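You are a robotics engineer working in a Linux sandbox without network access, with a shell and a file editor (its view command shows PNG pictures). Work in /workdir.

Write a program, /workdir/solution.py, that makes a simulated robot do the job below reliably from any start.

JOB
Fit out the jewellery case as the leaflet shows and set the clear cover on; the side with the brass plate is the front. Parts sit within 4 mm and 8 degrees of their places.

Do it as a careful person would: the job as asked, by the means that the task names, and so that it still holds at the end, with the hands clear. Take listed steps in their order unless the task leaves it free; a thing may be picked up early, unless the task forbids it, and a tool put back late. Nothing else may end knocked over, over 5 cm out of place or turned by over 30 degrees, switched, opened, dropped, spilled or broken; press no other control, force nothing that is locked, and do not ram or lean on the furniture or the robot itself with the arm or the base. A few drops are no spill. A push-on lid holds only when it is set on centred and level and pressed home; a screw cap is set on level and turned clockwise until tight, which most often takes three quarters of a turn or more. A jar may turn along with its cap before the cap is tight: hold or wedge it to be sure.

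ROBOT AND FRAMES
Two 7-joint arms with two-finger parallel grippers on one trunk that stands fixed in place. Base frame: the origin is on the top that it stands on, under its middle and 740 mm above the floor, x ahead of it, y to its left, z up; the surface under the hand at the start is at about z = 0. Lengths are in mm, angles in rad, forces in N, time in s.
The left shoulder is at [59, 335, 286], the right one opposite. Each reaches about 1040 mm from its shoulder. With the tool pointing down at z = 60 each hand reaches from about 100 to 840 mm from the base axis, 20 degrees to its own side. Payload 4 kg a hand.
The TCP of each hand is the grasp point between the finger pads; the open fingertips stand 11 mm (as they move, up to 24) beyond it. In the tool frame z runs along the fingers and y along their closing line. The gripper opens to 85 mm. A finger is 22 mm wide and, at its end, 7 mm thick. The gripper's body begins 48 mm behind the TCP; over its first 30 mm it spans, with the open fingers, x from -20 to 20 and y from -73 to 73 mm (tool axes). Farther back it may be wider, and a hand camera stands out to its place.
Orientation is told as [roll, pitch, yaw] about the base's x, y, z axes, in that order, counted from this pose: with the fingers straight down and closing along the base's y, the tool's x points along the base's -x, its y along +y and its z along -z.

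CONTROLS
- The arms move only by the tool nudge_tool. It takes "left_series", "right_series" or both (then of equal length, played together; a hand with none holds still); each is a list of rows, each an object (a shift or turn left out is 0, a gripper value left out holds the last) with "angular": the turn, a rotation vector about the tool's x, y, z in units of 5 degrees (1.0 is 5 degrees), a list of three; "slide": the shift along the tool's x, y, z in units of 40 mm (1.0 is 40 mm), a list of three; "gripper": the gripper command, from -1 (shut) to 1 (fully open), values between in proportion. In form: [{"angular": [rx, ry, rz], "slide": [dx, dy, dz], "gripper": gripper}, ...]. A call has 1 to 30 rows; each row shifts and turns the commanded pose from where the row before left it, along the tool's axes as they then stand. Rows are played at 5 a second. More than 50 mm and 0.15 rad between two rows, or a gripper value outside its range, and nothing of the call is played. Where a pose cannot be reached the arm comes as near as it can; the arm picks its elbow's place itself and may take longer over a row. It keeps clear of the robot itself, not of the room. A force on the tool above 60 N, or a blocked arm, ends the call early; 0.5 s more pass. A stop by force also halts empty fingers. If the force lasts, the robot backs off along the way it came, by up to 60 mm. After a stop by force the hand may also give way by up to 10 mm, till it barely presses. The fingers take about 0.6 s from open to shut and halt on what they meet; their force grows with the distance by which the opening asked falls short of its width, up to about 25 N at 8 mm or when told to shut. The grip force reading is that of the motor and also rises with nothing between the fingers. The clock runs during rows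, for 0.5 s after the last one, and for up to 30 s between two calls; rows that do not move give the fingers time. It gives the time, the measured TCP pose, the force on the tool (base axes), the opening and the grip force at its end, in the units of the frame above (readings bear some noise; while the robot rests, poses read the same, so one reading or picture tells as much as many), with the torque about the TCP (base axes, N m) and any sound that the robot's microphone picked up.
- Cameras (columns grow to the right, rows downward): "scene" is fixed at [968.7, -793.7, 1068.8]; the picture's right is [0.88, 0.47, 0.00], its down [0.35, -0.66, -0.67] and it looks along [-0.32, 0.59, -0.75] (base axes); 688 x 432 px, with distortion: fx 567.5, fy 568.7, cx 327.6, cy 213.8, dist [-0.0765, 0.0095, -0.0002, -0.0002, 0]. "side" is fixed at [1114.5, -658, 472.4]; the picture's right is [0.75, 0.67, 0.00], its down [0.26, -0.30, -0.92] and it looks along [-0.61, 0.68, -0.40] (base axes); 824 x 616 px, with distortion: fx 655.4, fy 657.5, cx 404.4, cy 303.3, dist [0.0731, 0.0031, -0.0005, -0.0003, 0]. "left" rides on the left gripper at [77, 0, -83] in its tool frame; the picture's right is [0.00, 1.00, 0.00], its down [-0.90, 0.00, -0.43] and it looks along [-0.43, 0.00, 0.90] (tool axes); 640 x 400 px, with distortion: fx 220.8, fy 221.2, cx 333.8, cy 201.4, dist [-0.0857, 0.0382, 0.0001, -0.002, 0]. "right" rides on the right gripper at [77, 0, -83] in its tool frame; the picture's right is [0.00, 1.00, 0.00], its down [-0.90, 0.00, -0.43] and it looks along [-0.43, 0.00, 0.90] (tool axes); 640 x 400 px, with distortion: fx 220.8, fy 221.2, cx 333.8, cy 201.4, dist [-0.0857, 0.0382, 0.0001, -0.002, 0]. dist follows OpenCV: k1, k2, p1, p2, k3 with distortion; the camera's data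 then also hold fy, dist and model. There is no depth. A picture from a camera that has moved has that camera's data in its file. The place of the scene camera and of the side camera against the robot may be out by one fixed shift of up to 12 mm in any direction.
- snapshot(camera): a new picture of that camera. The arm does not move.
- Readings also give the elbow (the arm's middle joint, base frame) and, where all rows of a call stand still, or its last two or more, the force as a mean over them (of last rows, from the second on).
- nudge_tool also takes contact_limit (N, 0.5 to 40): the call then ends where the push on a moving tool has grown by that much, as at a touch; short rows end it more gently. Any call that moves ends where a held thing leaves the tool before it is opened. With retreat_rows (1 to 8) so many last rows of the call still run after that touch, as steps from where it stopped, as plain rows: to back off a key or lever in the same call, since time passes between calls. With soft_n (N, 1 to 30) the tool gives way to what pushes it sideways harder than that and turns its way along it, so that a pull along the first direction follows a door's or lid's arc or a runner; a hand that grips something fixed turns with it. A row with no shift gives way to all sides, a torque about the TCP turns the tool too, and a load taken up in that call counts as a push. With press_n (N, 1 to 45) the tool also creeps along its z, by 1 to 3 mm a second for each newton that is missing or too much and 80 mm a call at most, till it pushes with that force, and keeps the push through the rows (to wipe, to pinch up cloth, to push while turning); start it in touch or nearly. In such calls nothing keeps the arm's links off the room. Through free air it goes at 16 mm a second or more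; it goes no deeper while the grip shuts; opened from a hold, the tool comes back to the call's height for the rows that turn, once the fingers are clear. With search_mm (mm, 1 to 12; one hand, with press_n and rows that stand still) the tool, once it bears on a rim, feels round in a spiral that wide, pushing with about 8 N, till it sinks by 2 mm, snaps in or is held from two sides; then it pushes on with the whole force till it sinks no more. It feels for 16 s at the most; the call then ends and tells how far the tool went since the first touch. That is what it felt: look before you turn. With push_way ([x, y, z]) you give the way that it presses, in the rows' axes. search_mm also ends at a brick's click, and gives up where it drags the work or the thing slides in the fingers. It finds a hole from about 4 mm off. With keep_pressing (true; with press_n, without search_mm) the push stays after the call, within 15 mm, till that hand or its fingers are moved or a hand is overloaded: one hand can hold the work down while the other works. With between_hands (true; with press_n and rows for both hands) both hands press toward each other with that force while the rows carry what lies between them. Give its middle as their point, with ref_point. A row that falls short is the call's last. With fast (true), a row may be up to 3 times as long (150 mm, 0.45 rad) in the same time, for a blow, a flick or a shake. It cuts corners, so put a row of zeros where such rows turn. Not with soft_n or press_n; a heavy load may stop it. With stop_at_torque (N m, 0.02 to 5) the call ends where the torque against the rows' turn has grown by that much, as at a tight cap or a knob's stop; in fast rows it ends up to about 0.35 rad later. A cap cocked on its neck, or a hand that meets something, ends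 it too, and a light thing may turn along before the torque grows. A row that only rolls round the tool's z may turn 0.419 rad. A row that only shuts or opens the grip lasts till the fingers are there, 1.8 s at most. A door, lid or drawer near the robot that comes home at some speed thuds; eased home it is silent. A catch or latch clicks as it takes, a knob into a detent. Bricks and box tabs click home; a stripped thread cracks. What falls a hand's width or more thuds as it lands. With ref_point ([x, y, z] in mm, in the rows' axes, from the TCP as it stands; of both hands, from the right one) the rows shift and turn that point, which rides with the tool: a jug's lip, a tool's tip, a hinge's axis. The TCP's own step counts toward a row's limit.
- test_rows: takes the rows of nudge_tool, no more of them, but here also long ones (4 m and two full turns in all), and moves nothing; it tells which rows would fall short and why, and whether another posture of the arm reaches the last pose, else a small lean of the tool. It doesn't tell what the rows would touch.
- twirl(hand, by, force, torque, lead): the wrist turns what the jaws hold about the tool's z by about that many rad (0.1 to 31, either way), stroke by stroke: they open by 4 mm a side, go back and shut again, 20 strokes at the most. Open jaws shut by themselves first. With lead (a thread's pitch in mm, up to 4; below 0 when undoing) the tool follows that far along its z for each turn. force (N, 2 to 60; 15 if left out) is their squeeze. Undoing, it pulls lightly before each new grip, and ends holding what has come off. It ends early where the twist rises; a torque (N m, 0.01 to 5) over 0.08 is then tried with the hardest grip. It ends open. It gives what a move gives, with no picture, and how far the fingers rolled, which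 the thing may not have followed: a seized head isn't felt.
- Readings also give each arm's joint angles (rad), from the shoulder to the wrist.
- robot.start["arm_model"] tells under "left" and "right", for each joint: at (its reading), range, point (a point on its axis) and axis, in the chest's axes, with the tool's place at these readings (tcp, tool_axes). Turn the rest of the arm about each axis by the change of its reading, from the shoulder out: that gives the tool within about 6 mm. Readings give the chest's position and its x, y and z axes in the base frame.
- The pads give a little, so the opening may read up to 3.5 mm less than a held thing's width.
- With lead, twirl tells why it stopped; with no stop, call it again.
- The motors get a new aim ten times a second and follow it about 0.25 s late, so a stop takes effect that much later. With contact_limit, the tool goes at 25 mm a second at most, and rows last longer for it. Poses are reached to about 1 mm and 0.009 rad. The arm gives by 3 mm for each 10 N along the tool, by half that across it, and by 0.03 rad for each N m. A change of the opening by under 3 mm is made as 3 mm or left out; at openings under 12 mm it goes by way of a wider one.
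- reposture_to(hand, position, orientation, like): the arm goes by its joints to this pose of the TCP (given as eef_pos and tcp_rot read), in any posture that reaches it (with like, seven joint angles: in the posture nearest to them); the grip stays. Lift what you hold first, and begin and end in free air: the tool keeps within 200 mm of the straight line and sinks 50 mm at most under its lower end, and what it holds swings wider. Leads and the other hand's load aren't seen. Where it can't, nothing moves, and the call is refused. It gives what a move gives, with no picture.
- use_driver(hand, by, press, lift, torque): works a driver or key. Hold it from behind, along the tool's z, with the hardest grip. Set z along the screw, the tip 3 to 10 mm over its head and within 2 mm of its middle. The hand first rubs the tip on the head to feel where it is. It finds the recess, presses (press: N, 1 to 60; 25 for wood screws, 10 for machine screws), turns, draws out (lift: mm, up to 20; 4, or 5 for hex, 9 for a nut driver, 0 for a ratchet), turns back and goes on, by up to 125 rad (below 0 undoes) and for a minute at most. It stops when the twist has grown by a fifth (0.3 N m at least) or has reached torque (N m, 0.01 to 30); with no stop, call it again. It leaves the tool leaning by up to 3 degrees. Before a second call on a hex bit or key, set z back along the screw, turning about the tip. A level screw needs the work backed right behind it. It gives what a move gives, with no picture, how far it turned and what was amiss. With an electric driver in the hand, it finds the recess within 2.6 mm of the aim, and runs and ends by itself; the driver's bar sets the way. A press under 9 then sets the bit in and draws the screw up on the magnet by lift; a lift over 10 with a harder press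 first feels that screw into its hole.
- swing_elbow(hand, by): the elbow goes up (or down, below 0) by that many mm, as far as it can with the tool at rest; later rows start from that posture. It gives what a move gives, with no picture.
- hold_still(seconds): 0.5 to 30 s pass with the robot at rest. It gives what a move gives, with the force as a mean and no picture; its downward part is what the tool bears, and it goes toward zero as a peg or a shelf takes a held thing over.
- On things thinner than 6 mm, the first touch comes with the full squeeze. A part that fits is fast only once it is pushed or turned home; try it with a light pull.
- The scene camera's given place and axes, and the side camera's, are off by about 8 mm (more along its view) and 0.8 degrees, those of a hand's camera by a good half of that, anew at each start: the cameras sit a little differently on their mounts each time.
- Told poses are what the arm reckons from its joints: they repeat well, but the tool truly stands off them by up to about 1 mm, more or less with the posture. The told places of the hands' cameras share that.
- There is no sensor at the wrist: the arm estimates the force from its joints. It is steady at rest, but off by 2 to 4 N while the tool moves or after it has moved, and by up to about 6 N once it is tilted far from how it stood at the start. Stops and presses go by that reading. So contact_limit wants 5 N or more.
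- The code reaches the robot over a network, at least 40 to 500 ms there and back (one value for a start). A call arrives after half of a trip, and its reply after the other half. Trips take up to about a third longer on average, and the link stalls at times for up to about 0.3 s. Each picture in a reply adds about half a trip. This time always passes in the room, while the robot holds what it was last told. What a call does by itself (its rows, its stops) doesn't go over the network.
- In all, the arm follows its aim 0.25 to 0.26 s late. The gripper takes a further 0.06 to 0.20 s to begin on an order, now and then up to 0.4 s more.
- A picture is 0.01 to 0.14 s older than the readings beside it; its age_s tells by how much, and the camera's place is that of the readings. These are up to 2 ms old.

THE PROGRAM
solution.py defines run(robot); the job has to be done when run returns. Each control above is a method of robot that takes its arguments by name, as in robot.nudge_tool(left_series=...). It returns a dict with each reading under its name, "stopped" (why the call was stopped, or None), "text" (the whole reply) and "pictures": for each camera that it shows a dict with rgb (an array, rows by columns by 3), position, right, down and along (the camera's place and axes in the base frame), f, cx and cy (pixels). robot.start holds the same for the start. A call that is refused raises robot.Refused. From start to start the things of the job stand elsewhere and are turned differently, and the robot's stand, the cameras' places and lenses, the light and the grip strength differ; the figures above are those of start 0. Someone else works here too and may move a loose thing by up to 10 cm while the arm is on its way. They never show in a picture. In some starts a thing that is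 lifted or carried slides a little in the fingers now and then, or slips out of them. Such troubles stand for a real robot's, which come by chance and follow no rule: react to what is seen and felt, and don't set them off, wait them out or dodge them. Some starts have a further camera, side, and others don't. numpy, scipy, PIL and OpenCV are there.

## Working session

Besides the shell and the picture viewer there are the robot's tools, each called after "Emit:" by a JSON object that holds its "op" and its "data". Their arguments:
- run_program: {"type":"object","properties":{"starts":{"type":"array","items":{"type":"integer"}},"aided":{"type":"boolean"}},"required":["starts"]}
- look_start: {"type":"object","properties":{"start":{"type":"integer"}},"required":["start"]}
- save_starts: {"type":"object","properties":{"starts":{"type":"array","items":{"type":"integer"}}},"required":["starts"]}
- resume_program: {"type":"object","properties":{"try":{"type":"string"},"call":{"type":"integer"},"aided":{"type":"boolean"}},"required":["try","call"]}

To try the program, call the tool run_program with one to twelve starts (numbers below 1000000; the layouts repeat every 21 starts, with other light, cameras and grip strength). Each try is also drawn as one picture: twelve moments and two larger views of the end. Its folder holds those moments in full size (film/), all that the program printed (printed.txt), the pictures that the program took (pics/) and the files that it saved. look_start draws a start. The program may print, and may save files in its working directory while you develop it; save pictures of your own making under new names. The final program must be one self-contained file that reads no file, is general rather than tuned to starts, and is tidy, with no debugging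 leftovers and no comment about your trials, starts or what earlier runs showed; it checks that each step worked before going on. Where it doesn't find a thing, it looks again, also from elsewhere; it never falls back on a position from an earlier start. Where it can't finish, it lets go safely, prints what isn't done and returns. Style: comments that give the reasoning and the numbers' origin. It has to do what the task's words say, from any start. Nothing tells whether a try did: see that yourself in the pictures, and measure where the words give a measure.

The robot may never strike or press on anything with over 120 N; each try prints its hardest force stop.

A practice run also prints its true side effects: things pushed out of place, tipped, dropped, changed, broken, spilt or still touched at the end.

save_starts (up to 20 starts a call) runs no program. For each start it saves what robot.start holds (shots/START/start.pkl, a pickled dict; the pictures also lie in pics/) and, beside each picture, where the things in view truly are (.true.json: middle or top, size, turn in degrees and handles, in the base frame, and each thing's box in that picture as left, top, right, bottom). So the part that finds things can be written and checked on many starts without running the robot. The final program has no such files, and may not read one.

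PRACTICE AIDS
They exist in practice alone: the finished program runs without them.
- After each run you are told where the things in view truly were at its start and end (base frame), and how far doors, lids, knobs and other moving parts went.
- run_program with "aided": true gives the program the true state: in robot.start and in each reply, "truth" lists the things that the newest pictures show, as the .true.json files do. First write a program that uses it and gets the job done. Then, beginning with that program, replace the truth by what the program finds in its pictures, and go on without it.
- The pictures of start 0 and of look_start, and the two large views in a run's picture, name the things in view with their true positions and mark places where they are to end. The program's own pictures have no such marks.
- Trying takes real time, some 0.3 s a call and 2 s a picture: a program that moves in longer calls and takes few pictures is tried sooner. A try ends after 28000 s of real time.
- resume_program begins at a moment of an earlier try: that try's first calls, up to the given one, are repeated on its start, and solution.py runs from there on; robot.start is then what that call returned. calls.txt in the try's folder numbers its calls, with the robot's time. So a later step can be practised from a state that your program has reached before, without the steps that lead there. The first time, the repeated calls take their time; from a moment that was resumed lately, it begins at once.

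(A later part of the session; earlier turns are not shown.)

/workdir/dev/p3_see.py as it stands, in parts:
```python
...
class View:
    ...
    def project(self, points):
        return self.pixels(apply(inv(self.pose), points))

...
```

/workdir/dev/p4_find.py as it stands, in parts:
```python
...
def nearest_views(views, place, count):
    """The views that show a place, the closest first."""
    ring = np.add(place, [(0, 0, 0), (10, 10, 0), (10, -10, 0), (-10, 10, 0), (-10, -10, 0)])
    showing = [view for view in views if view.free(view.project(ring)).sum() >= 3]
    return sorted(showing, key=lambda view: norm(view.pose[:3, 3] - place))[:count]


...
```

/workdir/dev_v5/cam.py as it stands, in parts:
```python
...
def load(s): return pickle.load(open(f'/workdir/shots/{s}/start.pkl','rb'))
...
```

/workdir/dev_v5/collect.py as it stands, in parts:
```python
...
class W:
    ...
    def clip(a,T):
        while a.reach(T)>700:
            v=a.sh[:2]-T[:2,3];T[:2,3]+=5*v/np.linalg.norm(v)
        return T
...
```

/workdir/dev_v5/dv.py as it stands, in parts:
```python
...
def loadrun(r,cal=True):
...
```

```bash
cd /workdir; cat dev/dv.py dev/devhooks.py dev/extra.py dev/brief.sh; cat dev/build.py
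```

```text
# dev helpers: load collected data as Views, draw overlays
import pickle,glob,os,sys,time
exec(''.join(open(f).read() for f in sorted(glob.glob('/workdir/dev/p[0-9]_*.py'))))
from mont import mont
np.set_printoptions(suppress=True,linewidth=200,precision=2)
RUNS=sorted(os.path.dirname(f).split('/')[-1] for f in glob.glob('/workdir/runs/009*/data.pkl'))
def tpose(t,dz=0): return shift(*t['centre'])@shift(z=dz)@turn(z=t['yaw']*DEG)
def loadrun(r,cal=True):
    d=pickle.load(open(f'/workdir/runs/{r}/data.pkl','rb'));eyes={'left':Eye(),'right':Eye()};V=[]
    for p in d['pics']:
        v=View(p,eyes[p['hand']],p['tool'],p['gap']);v.tag=p['tag'];v.hand=p['hand'];V.append(v)
    for p in d['pics']:
        if cal and 'fix' in p and abs(p['fix']-np.eye(4)).max()>0: eyes[p['hand']].fix=p['fix'];eyes[p['hand']].doubt=1.5
    f=f'/workdir/runs/{r}/cal.pkl'
    if cal and os.path.exists(f):
        c=pickle.load(open(f,'rb'))
        for h in eyes: eyes[h].fix=c[h];eyes[h].doubt=1.5
    return V,eyes,d['truth']
def draw(v,items,z=2,crop=None,gam=.8,mask=False,reach=2):
    im=(255*(v.rgb/255)**gam)[:,:,::-1].astype(np.uint8)
    if mask:
        g=np.stack(np.meshgrid(np.arange(640.),np.arange(400.)),-1);im[~v.free(g),1]+=50
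    x0=y0=0
    if crop:
        sh,T=items[0];q=v.project(apply(T,(sh.low+sh.high)/2));x0=int(np.clip(q[0]-crop[0]/2,0,640-crop[0]));y0=int(np.clip(q[1]-crop[1]/2,0,400-crop[1]));im=im[y0:y0+crop[1],x0:x0+crop[0]]
    im=cv2.resize(im,None,fx=z,fy=z,interpolation=cv2.INTER_CUBIC)
    for sh,T in items:
        P,n,off,st=find_edges(v,sh,T,reach);q=v.project(apply(T,sh.points[P]))
        for a,o,s in zip(q,off,st):
            a=((a-[x0,y0]+.5)*z).astype(int);cv2.circle(im,tuple(a.tolist()),1 if z>2 else 0,(0,255,0) if s>5 and abs(o)<1 else (0,0,255),-1)
    return im

def note(*a): pass
def show(*a): pass
def P(x,y,z,a,b,c): return pose((x,y,z),Rotation.from_euler('xyz',(a,b,c),degrees=True).as_matrix())
def F(a): return '<%.1f %.1f %.1f|%.1f %.1f %.1f>'%(*a[:3,3],*Rotation.from_matrix(a[:3,:3]).as_euler('xyz',degrees=True))
def true(*a): return ''
_SH={s.name:s for s,_ in STEPS}
def fakejob(run,call):
    st=pickle.load(open(f'/workdir/runs/{run}/ck.pkl','rb'))[call]
    class R: start=dict(st['start'],**{f'{s}_{k}':[400,0,300] for s in ('left','right') for k in ('eef_pos','tcp_rot')})
    job=Job(R);job.case=Thing(CASE,st['case']);job.back=st['back'];job.baskets=[Thing(BASKET,T) for T in st.get('baskets',[])];job.loose=[Thing(_SH[n],T) for n,T in st['loose']];job.seated=[(_SH[n],T) for n,T in st['seated']]
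    return job


# ---- dev hooks
import time, pickle, os, traceback
_log=[None];_n=[0];_t0=time.time();_calls=[0];_pics=[]
def _fmt(a):
    if isinstance(a,np.ndarray) and a.shape==(4,4): return '<%.1f %.1f %.1f|%.1f %.1f %.1f>'%(*a[:3,3],*Rotation.from_matrix(a[:3,:3]).as_euler('xyz',degrees=True))
    if isinstance(a,np.ndarray): return str(a.round(1))
    if isinstance(a,(float,np.floating)): return '%.2f'%a
    if isinstance(a,(list,tuple)): return '['+' '.join(map(_fmt,a))+']'
    return str(a)
def note(*a):
    if _log[0] is None: _log[0]=open('log.txt','w')
    _log[0].write('%d %ds '%(_calls[0],time.time()-_t0)+' '.join(map(_fmt,a))+'\n');_log[0].flush()
def show(views,items,others=()):
    for v in views:
        z=2;im=cv2.resize((255*(v.rgb/255)**.8)[:,:,::-1].astype(np.uint8),None,fx=z,fy=z,interpolation=cv2.INTER_CUBIC)
        for sh,T in items:
            P,n,off,st=find_edges(v,sh,T,2,[o for o in others if o.shape is not sh or norm(o.T-T)>3]);q=v.project(apply(T,sh.points[P]))
            for a,o,s in zip(q,off,st): cv2.circle(im,tuple(((a+.5)*z).astype(int).tolist()),1,(0,255,0) if s>5 and abs(o)<1 else (0,0,255),-1)
        _n[0]+=1;cv2.imwrite('s%03d.jpg'%_n[0],im);note('    pic s%03d view %d'%(_n[0],getattr(v,'number',-1)))
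_look=Arm.look
def _look2(self):
    v=_look(self);v.number=len(_pics)
    _pics.append(dict(rgb=v.rgb.astype(np.uint8),position=v.told[:3,3],right=v.told[:3,0],down=v.told[:3,1],along=v.told[:3,2],f=v.focal[0],fy=v.focal[1],cx=v.centre[0],cy=v.centre[1],dist=v.dist,tool=v.tool,gap=v.gap,hand=self.side,tag='',fix=self.eye.fix.copy(),truth=_truth[0]));return v
Arm.look=_look2
_run=run;_truth=[None];_state=None
_NAMES={'cover':'case cover','case':'jewellery case'}
def true(th):
    tt=[t for t in (_truth[0] or []) if t['name']==_NAMES.get(th.shape.name,th.shape.name)]
    if not tt: return ''
    m=th.middle;t=min(tt,key=lambda t:norm(m-t['centre']))
    return 'ERR(%.0f %.0f %.0f|%.0f tilt %.0f/%s)'%(*(m-t['centre']),(heading(th.T[:,0])/DEG-t['yaw']+90)%180-90,lean(th.T)/DEG,t.get('tilt'))
_SH={s.name:s for s,_ in STEPS};_ck={}
def checkpoint(job):
    note('====',len(job.seated),STEPS[len(job.seated)][0].name if len(job.seated)<len(STEPS) else '')
    _ck[_calls[0]]=dict(baskets=[b.T for b in job.baskets],case=job.case.T,back=job.back,loose=[(t.shape.name,t.T) for t in job.loose],seated=[(s.name,T) for s,T in job.seated],
        arms=[(a.eye.fix,a.eye.table,a.asked) for a in job.arms],start=_start[0])
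    pickle.dump(_ck,open('ck.pkl','wb'))
def restore(job):
    if not _state: return False
    job.case=Thing(CASE,_state['case']);job.back=_state['back'];job.baskets=[Thing(BASKET,T) for T in _state.get('baskets',[])];job.loose=[Thing(_SH[n],T) for n,T in _state['loose']];job.seated=[(_SH[n],T) for n,T in _state['seated']]
    for a,(f,t,k) in zip(job.arms,_state['arms']): a.eye.fix,a.eye.table,a.asked,a.eye.doubt=f,t,k,1.5
    return True
_start=[None]
def run(robot):
    _start[0]=_state['start'] if _state else {k:v for k,v in robot.start.items() if k in('arm_model','chest position')}
    if _state: _calls[0]=_state['call']
    class Rec:
        start={**_start[0],**robot.start};Refused=robot.Refused
        def __getattr__(s,name):
            def f(**k):
                _calls[0]+=1;r=getattr(robot,name)(**k)
                if 'truth' in r and name=='snapshot': _truth[0]=r['truth']
                return r
            return f
    try: _run(Rec())
    except Exception as e:
        note(traceback.format_exc());print('CRASH',repr(e))
    finally:
        note('end');pickle.dump(dict(pics=_pics,truth=robot.start.get('truth')),open('data.pkl','wb'))

# ---- scenario: drop parts on purpose, then go on as usual
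import random
_line_up=Job.line_up;_rng=[None];_todo=[]
def _line_up2(self,arm,seat,rise):
    if _rng[0] is None:
        _rng[0]=rng=random.Random(int(1000*abs(_start_x[0])));_todo.extend(_PLAN(rng))
    rng=_rng[0]
    if _todo and _todo[0][0]<=len(self.seated):
        _,lo,hi=_todo.pop(0);a=arm.tool;b=self.case.T@shift(z=rise+20)@seat@inv(arm.load.held)
        ps=[a]+arm.route(a,b,10,arm.roll);f=rng.uniform(lo,hi);g=ps[int(f*(len(ps)-1))].copy();g[2,3]=b[2,3]
        self.travel(arm,arm.within_reach(g));d=inv(arm.tool)[:3,:3]@unit((b-a)[:3,3]*(1,1,0))*rng.choice((.2,.5))
        nm=arm.load.shape.name;w=arm.load.grip.width;arm.load=None;arm.play([{'slide':d.tolist(),'gripper':min(1,(w+25)/42.5-1)},{'slide':d.tolist()},{},{},{}]);arm.asked=w+25
        note('DROP',nm,f,arm.tool);raise Trouble('dropped on purpose: '+nm)
    return _line_up(self,arm,seat,rise)
Job.line_up=_line_up2
_start_x=[0];_run0=_run
def _run(robot):
    _start_x[0]=robot.start['left_eef_pos'][0];_run0(robot)
def _PLAN(rng): return [(rng.choice((0,0,1,2,3)),0.1,0.85),(rng.choice((4,5,6,7)),0.2,0.9),(8,0.1,0.85),(rng.choice((9,10)),0.1,0.85),(11,0.35,0.9)]
#!/bin/bash
# short digest of a run's log
python3 - "$@" <<'P'
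import sys,re
for r in sys.argv[1:]:
    print('#####',r);L=open(f'/workdir/runs/{r}/log.txt').read().splitlines()
    for l in L:
        m=re.search(r'ERR\((\S+) (\S+) (\S+)\|(\S+) tilt (\d+)/(\d+)',l);bad=False
        if m:
            e=[float(x) for x in m.groups()];bad=max(map(abs,e[:3]))>(3 if ' found ' in l else 2) or abs(e[3])>3 or abs(e[4]-e[5])>4
        s=re.search(r'short by (\S+)',l)
        if bad or re.search('TROUBLE|Traceback|Error|again|searched|left the|spots|not there',l) or (s and float(s[1])>3.5) or ('STOP' in l and 'as was asked' not in l): print(l[:210])
    print(L[-1])
P
import glob,sys,pickle,base64
s=''.join(open(f).read() for f in sorted(glob.glob('/workdir/dev/p[0-9]_*.py')))
if 'final' in sys.argv:
    L=s.splitlines(True);out=[]
    for i,l in enumerate(L):
        if l.rstrip().endswith('# dev'): continue
        out.append(l)
    s=''.join(out)
else:
    s+=open('/workdir/dev/devhooks.py').read()
    if 'resume' in sys.argv:
        run,call=sys.argv[2],int(sys.argv[3]);ck=pickle.load(open(f'/workdir/runs/{run}/ck.pkl','rb'));print(list(ck));st=dict(ck[call],call=call)
        s+='import base64\n_state=pickle.loads(base64.b64decode(%r))\n'%base64.b64encode(pickle.dumps(st)).decode()
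    if 'extra' in sys.argv: s+=open('/workdir/dev/extra.py').read()
compile(s,'solution.py','exec');open('/workdir/solution.py','w').write(s);print(len(s.splitlines()),'lines')
```

```bash
cd /workdir; for r in 28 67 76 69; do echo "#### $r"; grep -n -E "DROP|TROUBLE|====|cover" runs/025_start$r/log.txt | tail -32 | cut -c1-230; done
```

```text
#### 28
642:1038 2350s     try cover False 0.18 <645.2 99.5 15.2|-0.0 0.0 120.6> 0.19
643:1038 2350s     try cover False 0.18 <628.0 204.3 18.4|0.0 0.0 53.7> 0.19
644:1038 2350s     try cover False 0.17 <646.7 64.0 34.0|0.0 0.0 143.5> 0.17
645:1038 2350s ==== 11 cover
646:1038 2350s TROUBLE no cover is to be seen
653:1078 2437s     try cover True 0.10 <611.8 218.3 27.6|0.0 0.0 120.0> 0.40
654:1078 2437s     try cover True 0.17 <638.0 215.9 28.4|-0.0 0.0 64.6> 0.33
655:1078 2437s     try cover True 0.21 <650.8 90.9 -10.9|0.0 -0.0 147.0> 0.25
656:1078 2437s     try cover True 0.12 <555.2 89.4 4.6|0.0 0.0 153.4> 0.27
657:1078 2437s     try cover True 0.10 <535.7 270.8 -7.3|-0.0 -0.0 17.8> 0.18
658:1078 2437s     try cover True 0.07 <526.1 246.1 -7.5|-0.0 -0.0 152.9> 0.11
659:1078 2442s     try cover False 0.24 <641.7 215.6 32.7|0.0 0.0 64.2> 0.47
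660:1078 2442s     try cover False 0.35 <632.3 214.2 43.0|0.0 -0.0 61.9> 0.32
661:1078 2442s     try cover False 0.28 <642.5 100.9 -34.4|0.0 -0.0 155.7> 0.33
662:1078 2442s     try cover False 0.21 <584.1 265.3 27.1|-0.0 0.0 3.2> 0.36
663:1078 2442s     try cover False 0.16 <553.2 89.3 14.7|0.0 0.0 136.0> 0.26
664:1078 2442s     try cover False 0.14 <525.8 272.5 -4.8|0.0 0.0 20.4> 0.22
665:1078 2442s ==== 11 cover
666:1078 2442s TROUBLE no cover is to be seen
673:1118 2533s     try cover True 0.12 <569.4 87.9 12.4|-0.0 0.0 66.0> 0.32
674:1118 2533s     try cover True 0.09 <524.0 254.4 -5.1|-0.0 0.0 137.8> 0.31
675:1118 2533s     try cover True 0.24 <649.1 94.2 3.2|-0.0 -0.0 145.5> 0.20
676:1118 2533s     try cover True 0.08 <641.7 225.7 0.2|0.0 0.0 121.1> 0.17
677:1118 2533s     try cover True 0.08 <552.4 289.9 11.9|0.0 0.0 1.9> 0.15
678:1118 2538s     try cover False 0.39 <638.9 224.6 39.5|0.0 -0.0 57.9> 0.38
679:1118 2538s     try cover False 0.22 <640.5 226.5 25.7|0.0 0.0 120.6> 0.43
680:1118 2538s     try cover False 0.29 <648.5 94.1 2.0|0.0 -0.0 147.9> 0.23
681:1118 2538s     try cover False 0.12 <524.0 253.2 -3.8|0.0 -0.0 138.1> 0.31
682:1118 2538s     try cover False 0.24 <644.8 83.8 42.9|0.0 -0.0 70.0> 0.21
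683:1118 2538s     try cover False 0.21 <642.9 92.8 -2.4|0.0 0.0 144.0> 0.18
684:1118 2538s ==== 11 cover
685:1118 2538s TROUBLE no cover is to be seen
#### 67
610:930 2180s     try cover False 0.17 <425.2 61.5 -6.8|0.0 0.0 3.6> 0.31
611:930 2180s found cover <524.0 41.2 26.2|0.0 -0.0 15.0> ERR(63 118 -6|-73 tilt 0/11)
612:930 2180s ==== 11 cover
614:941 2207s inspect cover <524.4 35.1 26.0|-0.0 -0.0 15.0> 0.24 was <524.0 41.2 26.2|0.0 -0.0 15.0> ERR(63 112 -6|-73 tilt 0/11)
619:941 2207s TROUBLE the cover is not where it was
626:980 2286s     try cover True 0.26 <241.1 158.8 -21.6|-0.1 -0.0 92.3> 0.49
627:980 2286s     try cover True 0.10 <421.0 66.5 -5.7|0.0 0.0 164.2> 0.33
628:980 2286s     try cover True 0.05 <437.5 85.5 -2.1|-0.0 -0.0 171.2> 0.24
629:980 2286s     try cover True 0.06 <545.0 -117.7 10.4|-0.0 -0.0 147.4> 0.15
630:980 2286s     try cover True 0.06 <263.8 191.0 7.8|0.0 0.0 60.4> 0.04
631:980 2297s     try cover False 0.24 <257.2 159.2 31.1|-0.0 -0.0 73.7> 0.50
632:980 2297s     try cover False 0.18 <246.6 161.0 -20.9|-0.0 -0.0 86.9> 0.47
633:980 2297s     try cover False 0.28 <254.6 121.3 25.5|-0.0 -0.0 149.7> 0.41
634:980 2297s     try cover False 0.13 <520.1 102.6 28.8|-0.0 -0.0 74.0> 0.30
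635:980 2297s     try cover False 0.15 <417.1 87.6 -7.9|-0.0 -0.0 157.1> 0.24
636:980 2297s     try cover False 0.23 <258.7 162.7 -0.8|-0.0 -0.0 120.6> 0.07
637:980 2297s ==== 11 cover
638:980 2297s TROUBLE no cover is to be seen
645:1020 2374s     try cover True 0.31 <246.3 158.4 -19.2|-0.0 -0.0 84.6> 0.45
646:1020 2374s     try cover True 0.10 <449.9 -66.1 4.8|0.0 -0.0 164.3> 0.21
647:1020 2374s     try cover True 0.14 <424.4 72.7 -6.1|-0.0 -0.0 22.2> 0.17
648:1020 2374s     try cover True 0.09 <548.7 -109.5 1.8|0.0 -0.0 157.9> 0.08
649:1020 2374s     try cover True 0.09 <446.7 73.0 2.0|0.0 -0.0 8.6> 0.08
650:1020 2374s     try cover True 0.05 <258.6 191.7 2.4|0.0 -0.0 126.8> 0.00
651:1020 2381s     try cover False 0.33 <260.5 -155.8 32.2|0.0 0.0 73.2> 0.58
652:1020 2381s     try cover False 0.25 <231.0 120.3 3.8|-0.0 0.0 164.5> 0.55
653:1020 2381s     try cover False 0.22 <246.3 158.4 -19.2|-0.0 -0.0 84.6> 0.46
654:1020 2381s     try cover False 0.11 <232.2 -139.5 -3.1|-0.0 -0.0 64.6> 0.42
655:1020 2381s     try cover False 0.35 <259.5 164.5 23.7|0.0 0.0 66.8> 0.20
656:1020 2381s     try cover False 0.18 <422.5 72.0 -8.2|-0.0 -0.0 19.8> 0.20
657:1020 2381s ==== 11 cover
658:1020 2381s TROUBLE no cover is to be seen
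#### 76
719:1031 2462s     try cover False 0.43 <526.3 257.3 28.3|0.0 -0.0 87.3> 0.50
720:1031 2462s     try cover False 0.44 <524.3 256.4 27.4|0.0 0.0 89.7> 0.43
721:1031 2462s     try cover False 0.38 <522.7 302.2 28.1|0.0 0.0 109.3> 0.23
722:1031 2462s     try cover False 0.35 <522.6 300.7 29.1|0.0 0.0 109.3> 0.21
723:1031 2462s     try cover False 0.24 <524.4 281.8 4.7|-0.0 0.0 168.3> 0.23
724:1031 2462s     try cover False 0.09 <608.9 255.6 -12.1|-0.0 -0.0 144.0> 0.09
725:1031 2462s ==== 11 cover
726:1031 2462s TROUBLE no cover is to be seen
733:1071 2554s     try cover True 0.34 <524.4 256.1 20.3|0.0 -0.0 91.0> 0.41
734:1071 2554s     try cover True 0.06 <603.6 -461.8 4.4|-0.0 0.0 140.4> 0.18
735:1071 2554s     try cover True 0.10 <609.7 256.2 -6.0|0.0 -0.0 49.2> 0.14
736:1071 2554s     try cover True 0.08 <432.9 -468.4 8.0|-0.0 0.0 37.7> 0.08
737:1071 2554s     try cover True 0.09 <526.0 294.8 4.9|0.0 0.0 93.5> 0.03
738:1071 2554s     try cover True 0.06 <609.1 298.6 1.3|-0.0 -0.0 40.4> 0.05
739:1071 2558s     try cover False 0.51 <523.9 254.4 21.1|-0.0 -0.0 108.2> 0.39
740:1071 2558s     try cover False 0.43 <523.7 260.9 32.6|-0.0 0.0 104.9> 0.31
741:1071 2558s     try cover False 0.31 <524.3 311.5 32.6|0.0 -0.0 169.4> 0.34
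742:1071 2558s     try cover False 0.33 <522.7 311.2 34.7|-0.0 -0.0 177.1> 0.20
743:1071 2558s     try cover False 0.14 <512.3 281.3 -17.8|0.0 0.0 173.5> 0.26
744:1071 2558s     try cover False 0.18 <515.0 255.4 9.7|-0.0 0.0 105.6> 0.23
745:1071 2558s ==== 11 cover
746:1071 2558s TROUBLE no cover is to be seen
753:1111 2641s     try cover True 0.37 <523.0 256.3 24.2|0.0 -0.0 105.5> 0.29
754:1111 2641s     try cover True 0.07 <610.9 258.1 -7.7|-0.0 -0.0 40.0> 0.15
755:1111 2646s     try cover False 0.39 <528.2 255.7 2.7|0.0 0.0 89.2> 0.40
756:1111 2646s     try cover False 0.35 <523.9 257.9 26.0|-0.0 0.0 49.7> 0.37
757:1111 2646s     try cover False 0.27 <523.6 316.5 19.0|0.0 -0.0 174.4> 0.26
758:1111 2646s     try cover False 0.27 <518.0 259.8 -9.2|0.0 0.0 107.0> 0.14
759:1111 2646s     try cover False 0.24 <520.8 325.0 34.2|-0.0 -0.0 144.1> 0.15
760:1111 2646s     try cover False 0.08 <610.9 258.2 -7.6|-0.0 -0.0 40.0> 0.15
761:1111 2646s ==== 11 cover
762:1111 2646s TROUBLE no cover is to be seen
#### 69
862:1317 3303s     try cover False 0.32 <498.8 45.2 29.7|-0.0 -0.0 -0.1> 0.40
863:1317 3303s     try cover False 0.25 <500.9 16.9 -8.1|0.0 -0.0 9.2> 0.31
864:1317 3303s ==== 11 cover
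865:1317 3303s TROUBLE no cover is to be seen
872:1357 3401s     try cover True 0.47 <512.3 -362.5 5.2|0.0 0.1 89.3> 1.00
873:1357 3401s     try cover True 0.11 <500.4 -5.6 10.4|0.0 -0.0 91.3> 0.50
874:1357 3401s     try cover True 0.28 <495.8 -88.7 21.7|-0.0 0.0 114.4> 0.41
875:1357 3401s     try cover True 0.24 <558.5 -32.7 16.5|0.0 -0.0 172.7> 0.37
876:1357 3401s     try cover True 0.19 <295.1 117.6 -21.0|-0.0 0.0 118.9> 0.33
877:1357 3401s     try cover True 0.20 <493.1 19.7 -9.3|-0.0 0.0 114.7> 0.14
878:1357 3406s     try cover False 0.41 <512.3 -362.5 5.2|0.0 0.1 89.3> 1.00
879:1357 3406s     try cover False 0.39 <512.3 -362.5 5.2|0.0 0.1 89.3> 1.00
880:1357 3406s     try cover False 0.38 <499.7 -4.7 20.8|0.0 0.0 89.3> 0.49
881:1357 3406s     try cover False 0.53 <496.1 -89.1 21.3|0.0 0.0 72.4> 0.39
882:1357 3406s     try cover False 0.34 <496.1 -77.9 28.2|-0.0 -0.0 86.0> 0.43
883:1357 3406s     try cover False 0.24 <559.6 -32.7 15.3|-0.0 -0.0 3.0> 0.41
884:1357 3406s ==== 11 cover
885:1357 3406s TROUBLE no cover is to be seen
892:1397 3501s     try cover True 0.55 <512.5 -361.8 4.9|0.0 0.2 89.3> 1.00
893:1397 3501s     try cover True 0.16 <498.1 -76.5 10.0|-0.0 -0.0 89.0> 0.61
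894:1397 3501s     try cover True 0.18 <498.5 5.4 15.4|-0.0 -0.0 90.7> 0.51
895:1397 3501s     try cover True 0.30 <559.7 -24.7 18.2|0.0 0.0 66.9> 0.38
896:1397 3501s     try cover True 0.19 <295.9 123.3 -22.8|-0.0 -0.0 134.4> 0.34
897:1397 3501s     try cover True 0.20 <485.7 -112.7 8.6|-0.0 -0.0 15.9> 0.31
898:1397 3507s     try cover False 0.51 <512.5 -361.8 4.9|0.0 0.2 89.3> 1.00
899:1397 3507s     try cover False 0.48 <512.7 -362.0 5.3|0.0 0.1 89.2> 1.00
900:1397 3507s     try cover False 0.31 <512.8 -362.0 5.4|0.0 0.1 89.2> 1.00
901:1397 3507s     try cover False 0.40 <559.8 -24.7 18.5|-0.0 0.0 66.8> 0.40
902:1397 3507s     try cover False 0.41 <499.8 16.0 29.2|0.0 -0.0 87.6> 0.36
903:1397 3507s     try cover False 0.26 <559.7 -24.8 17.7|0.0 0.0 66.8> 0.38
904:1397 3507s ==== 11 cover
905:1397 3507s TROUBLE no cover is to be seen
```

```bash
cd /workdir; grep -n -A60 "DROP cover" runs/025_start69/log.txt | grep -v "try cover" | cut -c1-250 | head -70; grep -n -E "inspect cover|again" runs/025_start69/log.txt | cut -c1-250 | tail
```

```text
743:1063 2727s DROP cover 0.41 <468.0 -212.3 173.3|180.0 -0.1 -0.8>
744-1063 2727s TROUBLE dropped on purpose: cover
745-1092 2772s   find case [0.85 0.83 0.24 0.24 0.15] <0.5 -0.0 -0.4|-0.0 0.0 0.0> ERR(1 2 -0|0 tilt 0/0)
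746-1104 2793s   case 0.82 <-0.4 -0.2 0.7|-0.1 0.0 -0.0> ERR(1 1 0|0 tilt 0/0)
747-1104 2793s   check 0.00 <-0.2 5.7 -6.2|-0.0 0.0 -0.1> ERR(70 107 -20|-31 tilt 0/16)
748-1104 2793s     pic s152 view 247
749-1104 2793s     pic s153 view 248
750-1104 2793s     pic s154 view 249
757-1104 2797s found cover <499.8 5.2 14.5|-0.0 -0.0 91.7> ERR(65 178 -11|-26 tilt 0/16)
758-1104 2797s ==== 11 cover
759-1104 2797s   plan 10.30 
760-1115 2816s inspect cover <505.1 8.9 19.6|-0.0 0.0 91.4> 0.14 was <499.8 5.2 14.5|-0.0 -0.0 91.7> ERR(70 182 -6|-27 tilt 0/16)
761-1115 2816s   again <506.0 6.9 18.7|-0.0 -0.0 0.2> 0.26 ERR(71 180 -7|62 tilt 0/16)
762-1115 2817s     pic s155 view 250
763-1115 2817s     pic s156 view 251
764-1115 2817s     pic s157 view 252
765-1115 2817s TROUBLE the cover is not where it was
766-1143 2873s   find case [0.84 0.84 0.16 0.31 0.21] <0.6 -0.2 -0.6|0.1 -0.0 -0.1> ERR(1 2 -0|0 tilt 0/0)
767-1155 2903s   case 0.81 <-0.5 0.3 0.3|-0.1 -0.0 0.1> ERR(1 1 -0|0 tilt 0/0)
768-1155 2903s   check 0.00 <-3.6 5.8 -5.5|-0.0 0.0 0.0> ERR(70 103 -19|-31 tilt 0/16)
769-1155 2903s     pic s158 view 261
770-1155 2903s     pic s159 view 262
771-1155 2903s     pic s160 view 263
784-1155 2914s ==== 11 cover
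785-1155 2914s TROUBLE no cover is to be seen
786-1183 2987s   find case [0.86 0.85 0.20 0.28 0.23] <0.2 -0.1 0.4|0.1 0.1 -0.0> ERR(1 2 0|0 tilt 0/0)
787-1195 3019s   case 0.82 <-0.3 0.1 -0.2|-0.1 -0.1 0.0> ERR(1 1 0|0 tilt 0/0)
788-1195 3019s   check 0.01 <3.2 0.0 -2.8|-0.0 0.0 0.1> ERR(76 110 -16|-31 tilt 0/16)
789-1195 3019s     pic s161 view 272
790-1195 3019s     pic s162 view 273
791-1195 3019s     pic s163 view 274
444:562 1519s   again <610.6 -364.5 24.4|-0.0 -0.0 0.1> 0.00 ERR(42 75 -1|-15 tilt 0/0)
540:693 1874s   again <578.1 -254.6 21.5|-87.5 -0.1 119.5> 0.71 ERR(1 0 0|-1 tilt 87/90)
735:1053 2713s inspect cover <432.8 -334.7 6.1|0.0 -0.0 90.1> 1.00 was <433.5 -333.7 4.7|-0.0 0.1 90.0> ERR(1 0 0|0 tilt 0/0)
760:1115 2816s inspect cover <505.1 8.9 19.6|-0.0 0.0 91.4> 0.14 was <499.8 5.2 14.5|-0.0 -0.0 91.7> ERR(70 182 -6|-27 tilt 0/16)
761:1115 2816s   again <506.0 6.9 18.7|-0.0 -0.0 0.2> 0.26 ERR(71 180 -7|62 tilt 0/16)
807:1205 3056s inspect cover <429.5 -175.9 25.6|0.0 0.0 117.6> 0.61 was <429.2 -175.7 26.1|-0.0 -0.0 116.1> ERR(-5 -3 -0|-0 tilt 0/16)
808:1205 3057s   again <428.5 -176.9 25.4|0.0 -0.0 118.2> 0.61 ERR(-6 -4 -1|0 tilt 0/16)
820:1237 3108s inspect cover <504.8 -363.0 19.7|-0.8 0.2 89.3> 0.12 was <500.0 -362.6 21.4|-0.8 0.2 90.1> ERR(-7 0 14|0 tilt 1/0)
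821:1237 3109s   again <504.8 -363.0 19.7|-0.8 0.2 89.3> 0.12 ERR(-7 0 14|0 tilt 1/0)
```

```bash
cd /workdir; cat > dev/t60.py <<'E'
from dv import *
ims=[]
for r in ('025_start28','025_start67','025_start76'):
    V,eyes,_=loadrun(r);d=pickle.load(open(f'/workdir/runs/{r}/data.pkl','rb'))['pics']
    t=[t for p in d[-12:] for t in p['truth'] if t['name']=='case cover'][-1];print(r,t,len(V))
    c=np.array(t['centre'],float)+(0,0,30)
    for v in nearest_views(V[-11:],c,3):
        q=v.project(c);x0=int(np.clip(q[0]-100,0,440));y0=int(np.clip(q[1]-80,0,240))
        ims.append(cv2.resize(v.rgb[y0:y0+160,x0:x0+200,::-1].astype(np.uint8),None,fx=2.5,fy=2.5,interpolation=cv2.INTER_CUBIC))
cv2.imwrite('/workdir/v/a60.png',np.vstack([np.hstack(ims[k:k+3]) for k in (0,3,6)]))
E
cd dev; python3 t60.py
```

```text
025_start28 {'name': 'case cover', 'centre': [567.0, 104.0, 74.0], 'size': [224.0, 154.0, 82.0], 'yaw': 82.0, 'tilt': 12, 'foot_top_z': [6.0, 143.0]} 271
025_start67 {'name': 'case cover', 'centre': [461.0, -77.0, 73.0], 'size': [224.0, 154.0, 82.0], 'yaw': 88.0, 'tilt': 11, 'foot_top_z': [6.0, 140.0]} 250
025_start76 {'name': 'case cover', 'centre': [528.0, 130.0, 73.0], 'size': [224.0, 154.0, 82.0], 'yaw': 87.0, 'tilt': 12, 'foot_top_z': [6.0, 141.0]} 275
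```

View /workdir/v/a60.png

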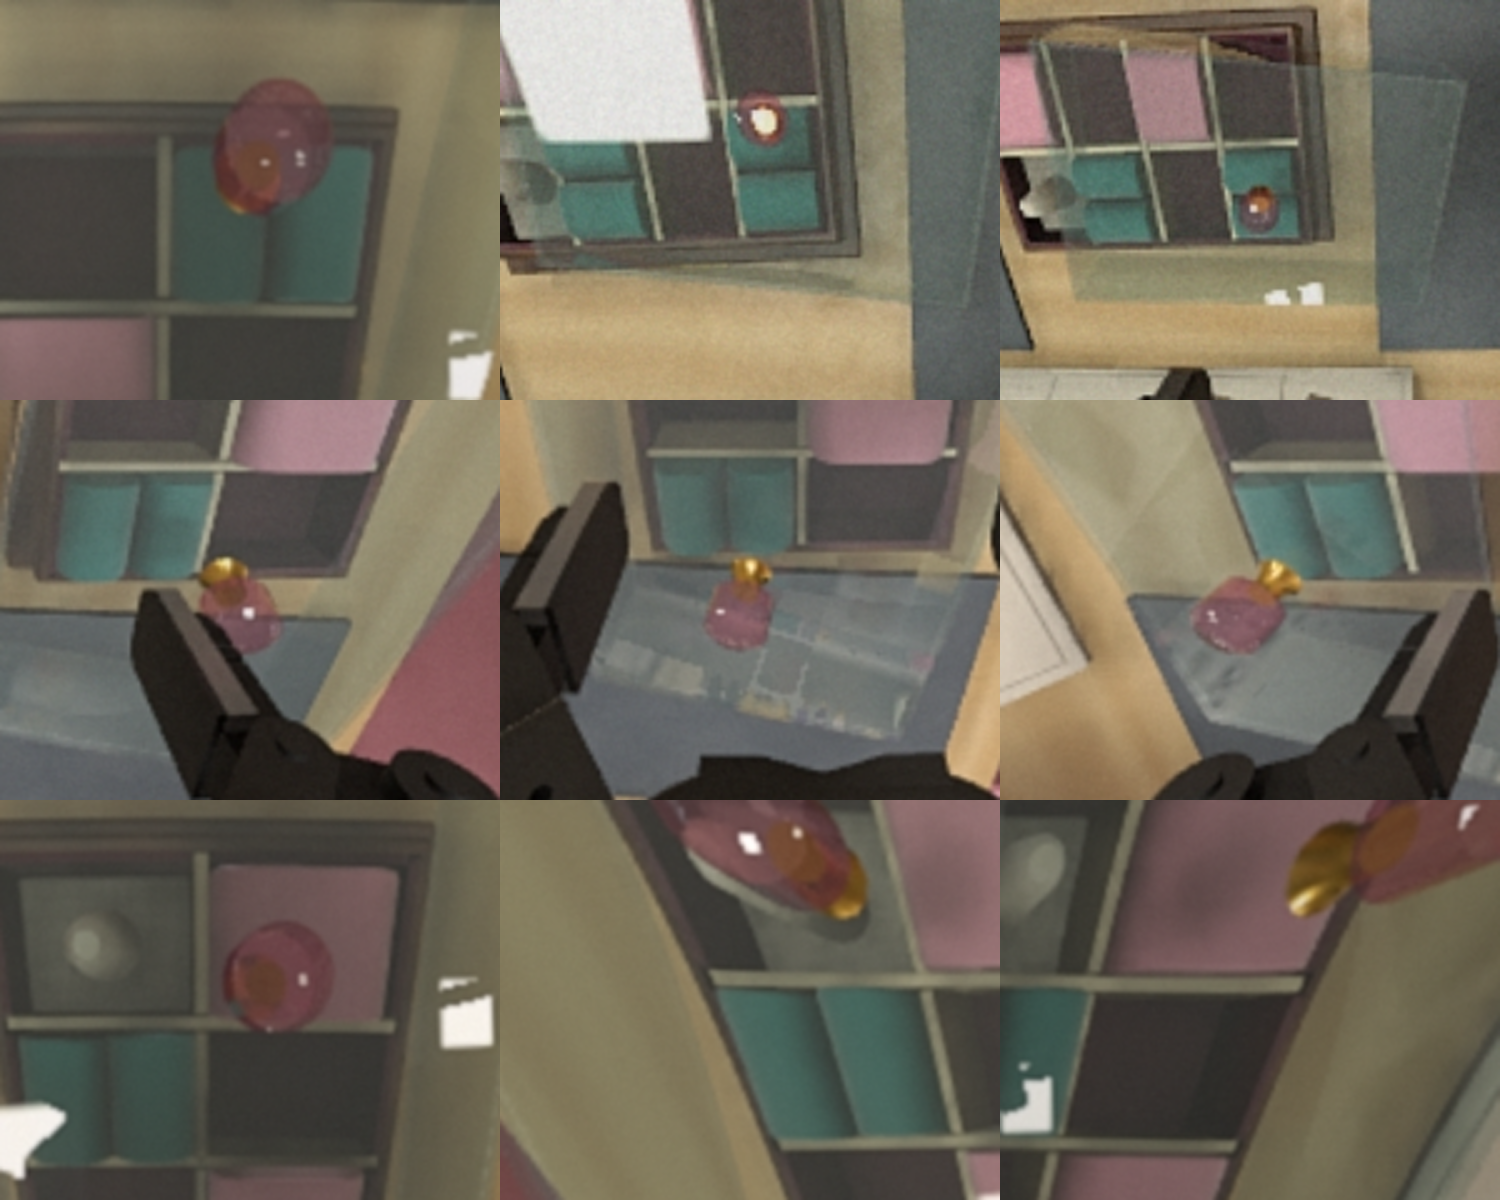

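```bash
cd /workdir; for d in runs/0{12,13,14,15,16,17,18,19,20,21,22,23,24}_*; do [ -f $d/log.txt ] && grep -H -E "TROUBLE|DROP" $d/log.txt | sed 's/\/log.txt//; s/runs\///' | cut -c1-150 | grep -E "slip|left the|held thing|DROP"; done | head -70
```

```text
012_start3:342 1020s TROUBLE the left arm was stopped in row 13 (left hand): the held thing left the tool; the commanded pose is now the measured one
014_start3:252 979s TROUBLE the right arm was stopped in row 4 (right hand): the held thing left the tool; the commanded pose is now the measured one
015_start22:154 433s TROUBLE the left arm was stopped in row 5 (left hand): the held thing left the tool; the commanded pose is now the measured one
015_start33:229 572s TROUBLE the right arm was stopped in row 13 (right hand): the held thing left the tool; the commanded pose is now the measured on
016_start44:47 224s DROPPED start ring roll [ 608.4 -347.8   24.3] {'name': 'ring roll', 'centre': [607.0, -348.0, 23.0], 'size': [45.0, 30.0, 37.0], 
016_start44:65 267s TROUBLE the right arm was stopped in row 4 (right hand): the held thing left the tool
016_start44:80 300s TROUBLE the left arm was stopped in row 5 (left hand): the held thing left the tool
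016_start44:98 340s DROPPED mid short divider [514.3 112.3  78.9] {'name': 'short divider', 'centre': [542.0, 118.0, 11.0], 'size': [135.0, 4.0, 24.0]
016_start44:121 390s DROPPED near ring roll [ 559.3 -214.6   84.9] {'name': 'ring roll', 'centre': [540.0, -169.0, 25.0], 'size': [45.0, 30.0, 37.0], 
016_start44:143 439s DROPPED near watch pillow [468.4 289.8  83.8] {'name': 'watch pillow', 'centre': [536.0, 322.0, 25.0], 'size': [45.0, 60.0, 37.0]
016_start44:165 484s DROPPED near ring cone [ 504.8 -248.9   89.9] {'name': 'ring cone', 'centre': [507.0, -248.0, 30.0], 'size': [45.0, 60.0, 47.0], 
016_start44:186 531s DROPPED mid ring roll [546.5 -74.1  84.6] {'name': 'ring roll', 'centre': [610.0, -167.0, 20.0], 'size': [45.0, 30.0, 37.0], 'yaw
016_start44:225 619s DROPPED near cover [ 403.9 -241.5  107.5] {'name': 'case cover', 'centre': [416.0, -253.0, 51.0], 'size': [224.0, 154.0, 82.0], '
016_start45:41 237s DROPPED start ring roll [ 735.8 -126.4   13.1] {'name': 'ring roll', 'centre': [734.0, -128.0, 15.0], 'size': [45.0, 30.0, 37.0], 
016_start45:63 307s DROPPED mid long divider [464.3 333.3  78.3] {'name': 'long divider', 'centre': [486.0, 314.0, 6.0], 'size': [205.0, 4.0, 24.0], '
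016_start45:84 354s DROPPED near short divider [590.  359.7  78.2] {'name': 'short divider', 'centre': [585.0, 327.0, 9.0], 'size': [135.0, 4.0, 24.0]
016_start45:105 397s DROPPED mid short divider [573.6 325.2  77.9] {'name': 'short divider', 'centre': [585.0, 323.0, 8.0], 'size': [135.0, 4.0, 24.0]
016_start45:127 446s DROPPED near ring roll [ 586.5 -118.7   85. ] {'name': 'ring roll', 'centre': [632.0, -133.0, 21.0], 'size': [45.0, 30.0, 37.0], 
016_start45:150 501s DROPPED near watch pillow [618.6 483.   83.6] {'name': 'watch pillow', 'centre': [639.0, 457.0, 34.0], 'size': [45.0, 60.0, 37.0]
016_start45:172 554s DROPPED near ring cone [592.  -75.6  88.8] {'name': 'ring cone', 'centre': [593.0, -76.0, 30.0], 'size': [45.0, 60.0, 47.0], 'yaw
016_start45:194 608s DROPPED mid ring roll [594.8  99.8  83.1] {'name': 'ring roll', 'centre': [541.0, 171.0, 27.0], 'size': [45.0, 30.0, 37.0], 'yaw'
016_start45:234 716s DROPPED near cover [483.8 -76.9 107.9] {'name': 'case cover', 'centre': [485.0, -76.0, 47.0], 'size': [224.0, 154.0, 82.0], 'yaw'
016_start46:42 238s DROPPED start ring roll [ 605.8 -315.2   24.1] {'name': 'ring roll', 'centre': [606.0, -317.0, 24.0], 'size': [45.0, 30.0, 37.0], 
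016_start46:192 629s DROPPED case ring roll [463.5 -44.   83.4] {'name': 'ring roll', 'centre': [433.0, -37.0, 41.0], 'size': [45.0, 30.0, 37.0], 'yaw
016_start46:214 699s DROPPED case ring cone [456.2  23.2  89. ] {'name': 'ring cone', 'centre': [463.0, 26.0, 66.0], 'size': [45.0, 60.0, 47.0], 'yaw'
016_start46:235 741s DROPPED case watch pillow [514.9 118.8  82.5] {'name': 'watch pillow', 'centre': [577.0, 188.0, 29.0], 'size': [45.0, 60.0, 37.0]
016_start46:257 783s DROPPED near ring roll [ 577.7 -173.3   84.3] {'name': 'ring roll', 'centre': [606.0, -317.0, 24.0], 'size': [45.0, 30.0, 37.0], 
016_start46:296 865s DROPPED case cover [484.9 -22.2 107.8] {'name': 'case cover', 'centre': [498.0, -29.0, 74.0], 'size': [224.0, 154.0, 82.0], 'yaw'
016_start48:41 240s DROPPED start ring roll [ 647.  -196.8   22.4] {'name': 'ring roll', 'centre': [646.0, -197.0, 22.0], 'size': [45.0, 30.0, 37.0], 
016_start48:50 266s DROPPED start watch pillow [660.3 349.7  21.8] {'name': 'watch pillow', 'centre': [660.0, 350.0, 22.0], 'size': [45.0, 60.0, 37.0]
016_start48:73 324s DROPPED mid long divider [435.6 115.6  79.3] {'name': 'long divider', 'centre': [449.0, 75.0, 43.0], 'size': [205.0, 4.0, 24.0], '
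016_start48:94 367s DROPPED near short divider [541.1 199.8  78.4] {'name': 'short divider', 'centre': [542.0, 201.0, 18.0], 'size': [135.0, 4.0, 24.0
016_start48:115 405s DROPPED mid short divider [532.9  93.9  78.2] {'name': 'short divider', 'centre': [532.0, 93.0, 18.0], 'size': [135.0, 4.0, 24.0]
016_start48:137 450s DROPPED near ring roll [ 560.5 -368.1   84.3] {'name': 'ring roll', 'centre': [554.0, -375.0, 30.0], 'size': [45.0, 30.0, 37.0], 
016_start48:159 496s DROPPED near watch pillow [565.9 259.8  82.8] {'name': 'watch pillow', 'centre': [568.0, 290.0, 29.0], 'size': [45.0, 60.0, 37.0]
016_start48:181 546s DROPPED near ring cone [ 545.9 -308.9   89.4] {'name': 'ring cone', 'centre': [545.0, -298.0, 30.0], 'size': [45.0, 60.0, 47.0], 
016_start48:202 591s DROPPED mid ring roll [ 547.8 -165.3   83.8] {'name': 'ring roll', 'centre': [569.0, -245.0, 21.0], 'size': [45.0, 30.0, 37.0], '
016_start48:241 675s DROPPED near cover [ 443.6 -297.8  106.7] {'name': 'case cover', 'centre': [435.0, -301.0, 47.0], 'size': [224.0, 154.0, 82.0], '
016_start49:41 209s DROPPED start ring roll [ 743.1 -189.4   15. ] {'name': 'ring roll', 'centre': [743.0, -189.0, 15.0], 'size': [45.0, 30.0, 37.0], 
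016_start50:41 242s DROPPED start watch pillow [708.8 337.5  22.6] {'name': 'watch pillow', 'centre': [708.0, 337.0, 24.0], 'size': [45.0, 60.0, 37.0]
016_start50:62 304s DROPPED near short divider [593.7 271.3  78.5] {'name': 'short divider', 'centre': [593.0, 262.0, 13.0], 'size': [135.0, 4.0, 24.0
016_start50:83 357s DROPPED mid short divider [565.1 119.9  77.9] {'name': 'short divider', 'centre': [561.0, 134.0, 11.0], 'size': [135.0, 4.0, 24.0]
016_start50:105 410s DROPPED near ring roll [ 646.9 -216.    84.7] {'name': 'ring roll', 'centre': [656.0, -182.0, 25.0], 'size': [45.0, 30.0, 37.0], 
016_start50:127 463s DROPPED near watch pillow [556.9 329.2  82.9] {'name': 'watch pillow', 'centre': [557.0, 328.0, 25.0], 'size': [45.0, 60.0, 37.0]
016_start50:149 515s DROPPED near ring cone [ 589.7 -246.7   89.7] {'name': 'ring cone', 'centre': [590.0, -247.0, 30.0], 'size': [45.0, 60.0, 47.0], 
016_start50:170 565s DROPPED mid ring roll [ 622.7 -142.7   84.3] {'name': 'ring roll', 'centre': [661.0, -115.0, 15.0], 'size': [45.0, 30.0, 37.0], '
016_start50:209 660s DROPPED near cover [ 483.1 -255.1  106.9] {'name': 'case cover', 'centre': [483.0, -256.0, 47.0], 'size': [224.0, 154.0, 82.0], '
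016_start51:58 246s DROPPED near long divider [461.4 423.6  78.4] {'name': 'long divider', 'centre': [472.0, 418.0, 8.0], 'size': [205.0, 4.0, 24.0], 
016_start51:79 289s DROPPED near short divider [593.6 360.1  78.8] {'name': 'short divider', 'centre': [593.0, 359.0, 18.0], 'size': [135.0, 4.0, 24.0
016_start51:100 330s DROPPED mid short divider [581.4 316.2  79.1] {'name': 'short divider', 'centre': [610.0, 309.0, 2.0], 'size': [135.0, 4.0, 24.0]
016_start51:121 369s DROPPED near ring roll [603.   35.8  85.3] {'name': 'ring roll', 'centre': [609.0, 74.0, 19.0], 'size': [45.0, 30.0, 37.0], 'yaw'
016_start51:142 415s DROPPED near watch pillow [641.6 532.   84.1] {'name': 'watch pillow', 'centre': [641.0, 527.0, 25.0], 'size': [45.0, 60.0, 37.0]
016_start51:164 462s DROPPED near ring cone [599.4 -54.8  89.9] {'name': 'ring cone', 'centre': [598.0, -56.0, 30.0], 'size': [45.0, 60.0, 47.0], 'yaw
016_start51:186 509s DROPPED mid ring roll [635.6 152.8  83.9] {'name': 'ring roll', 'centre': [578.0, 175.0, 35.0], 'size': [45.0, 30.0, 37.0], 'yaw'
016_start51:226 608s DROPPED near cover [486.3 -75.8 108.3] {'name': 'case cover', 'centre': [485.0, -67.0, 47.0], 'size': [224.0, 154.0, 82.0], 'yaw'
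016_start53:43 247s DROPPED start ring roll [ 603.9 -420.1   20.4] {'name': 'ring roll', 'centre': [603.0, -420.0, 21.0], 'size': [45.0, 30.0, 37.0], 
016_start54:44 207s DROPPED start ring roll [741.5  13.2  12.8] {'name': 'ring roll', 'centre': [742.0, 13.0, 15.0], 'size': [45.0, 30.0, 37.0], 'yaw'
016_start56:43 237s DROPPED start ring roll [ 558.4 -157.    23.3] {'name': 'ring roll', 'centre': [559.0, -156.0, 24.0], 'size': [45.0, 30.0, 37.0], 
016_start56:65 296s DROPPED near long divider [363.1 230.6  79. ] {'name': 'long divider', 'centre': [373.0, 214.0, 18.0], 'size': [205.0, 4.0, 24.0],
016_start56:86 334s DROPPED near short divider [493.8 241.5  78.3] {'name': 'short divider', 'centre': [493.0, 242.0, 18.0], 'size': [135.0, 4.0, 24.0
016_start56:107 370s DROPPED mid short divider [494.8 123.5  78.2] {'name': 'short divider', 'centre': [495.0, 116.0, 24.0], 'size': [135.0, 4.0, 24.0
016_start56:129 410s DROPPED near ring roll [ 540.6 -338.    84. ] {'name': 'ring roll', 'centre': [560.0, -316.0, 25.0], 'size': [45.0, 30.0, 37.0], 
016_start56:151 454s DROPPED near watch pillow [568.5 300.6  82.9] {'name': 'watch pillow', 'centre': [556.0, 302.0, 30.0], 'size': [45.0, 60.0, 37.0]
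016_start56:173 495s DROPPED near ring cone [ 497.  -259.7   89.5] {'name': 'ring cone', 'centre': [503.0, -237.0, 30.0], 'size': [45.0, 60.0, 47.0], 
016_start56:194 534s DROPPED mid ring roll [ 550.5 -133.2   84. ] {'name': 'ring roll', 'centre': [559.0, -162.0, 25.0], 'size': [45.0, 30.0, 37.0], '
016_start56:233 608s DROPPED near cover [ 392.5 -258.7  107.2] {'name': 'case cover', 'centre': [415.0, -225.0, 52.0], 'size': [224.0, 154.0, 82.0], '
016_start59:41 215s DROPPED start ring roll [ 705.8 -177.3   23. ] {'name': 'ring roll', 'centre': [705.0, -176.0, 24.0], 'size': [45.0, 30.0, 37.0], 
016_start62:40 225s DROPPED start watch pillow [612.4 392.4  22.3] {'name': 'watch pillow', 'centre': [613.0, 392.0, 22.0], 'size': [45.0, 60.0, 37.0]
016_start62:63 300s DROPPED near long divider [365.7 231.3  77.3] {'name': 'long divider', 'centre': [388.0, 216.0, 8.0], 'size': [205.0, 4.0, 24.0], 
016_start62:84 351s DROPPED near short divider [497.6 239.9  78.5] {'name': 'short divider', 'centre': [495.0, 230.0, 18.0], 'size': [135.0, 4.0, 24.0
```

```bash
cd /workdir; for d in runs/0{12,13,14,15,17,18,19,20,21,22,23,24,25}_*; do [ -f $d/log.txt ] && awk -v r=$(basename $d) '/====/{cur=$4" "$5" "$6} /TROUBLE/ && /slipped|left the tool/ {print r, cur}' $d/log.txt; done | sort | tr '\n' ';'; echo; ls runs | cut -c1-3 | uniq -c | tr '\n' ' '
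```

```text
012_start3 7 ring roll;014_start3 7 ring roll;015_start22 3 short divider;015_start33 7 ring roll;017_start22 4 ring roll;017_start22 7 ring roll;017_start22 7 ring roll;017_start22 9 watch pillow;017_start33 10 watch pillow;017_start33 5 ring roll;019_start22 11 cover ;019_start22 9 watch pillow;019_start3 1 short divider;019_start53 8 ring cone;019_start59 2 short divider;023_start44 6 ring roll;023_start44 6 ring roll;023_start44 7 ring roll;023_start53 1 short divider;023_start59 0 long divider;023_start61 0 long divider;023_start61 0 long divider;024_start12 4 ring roll;024_start12 7 ring roll;024_start27 0 long divider;024_start59 1 short divider;
      1 002       1 004       1 005       1 006       2 007       6 008      10 009       1 010       1 011       2 012       1 013       2 014       6 015      12 016       6 017       1 018       8 019       1 020       1 021       1 022       8 023       8 024       8 025 
```

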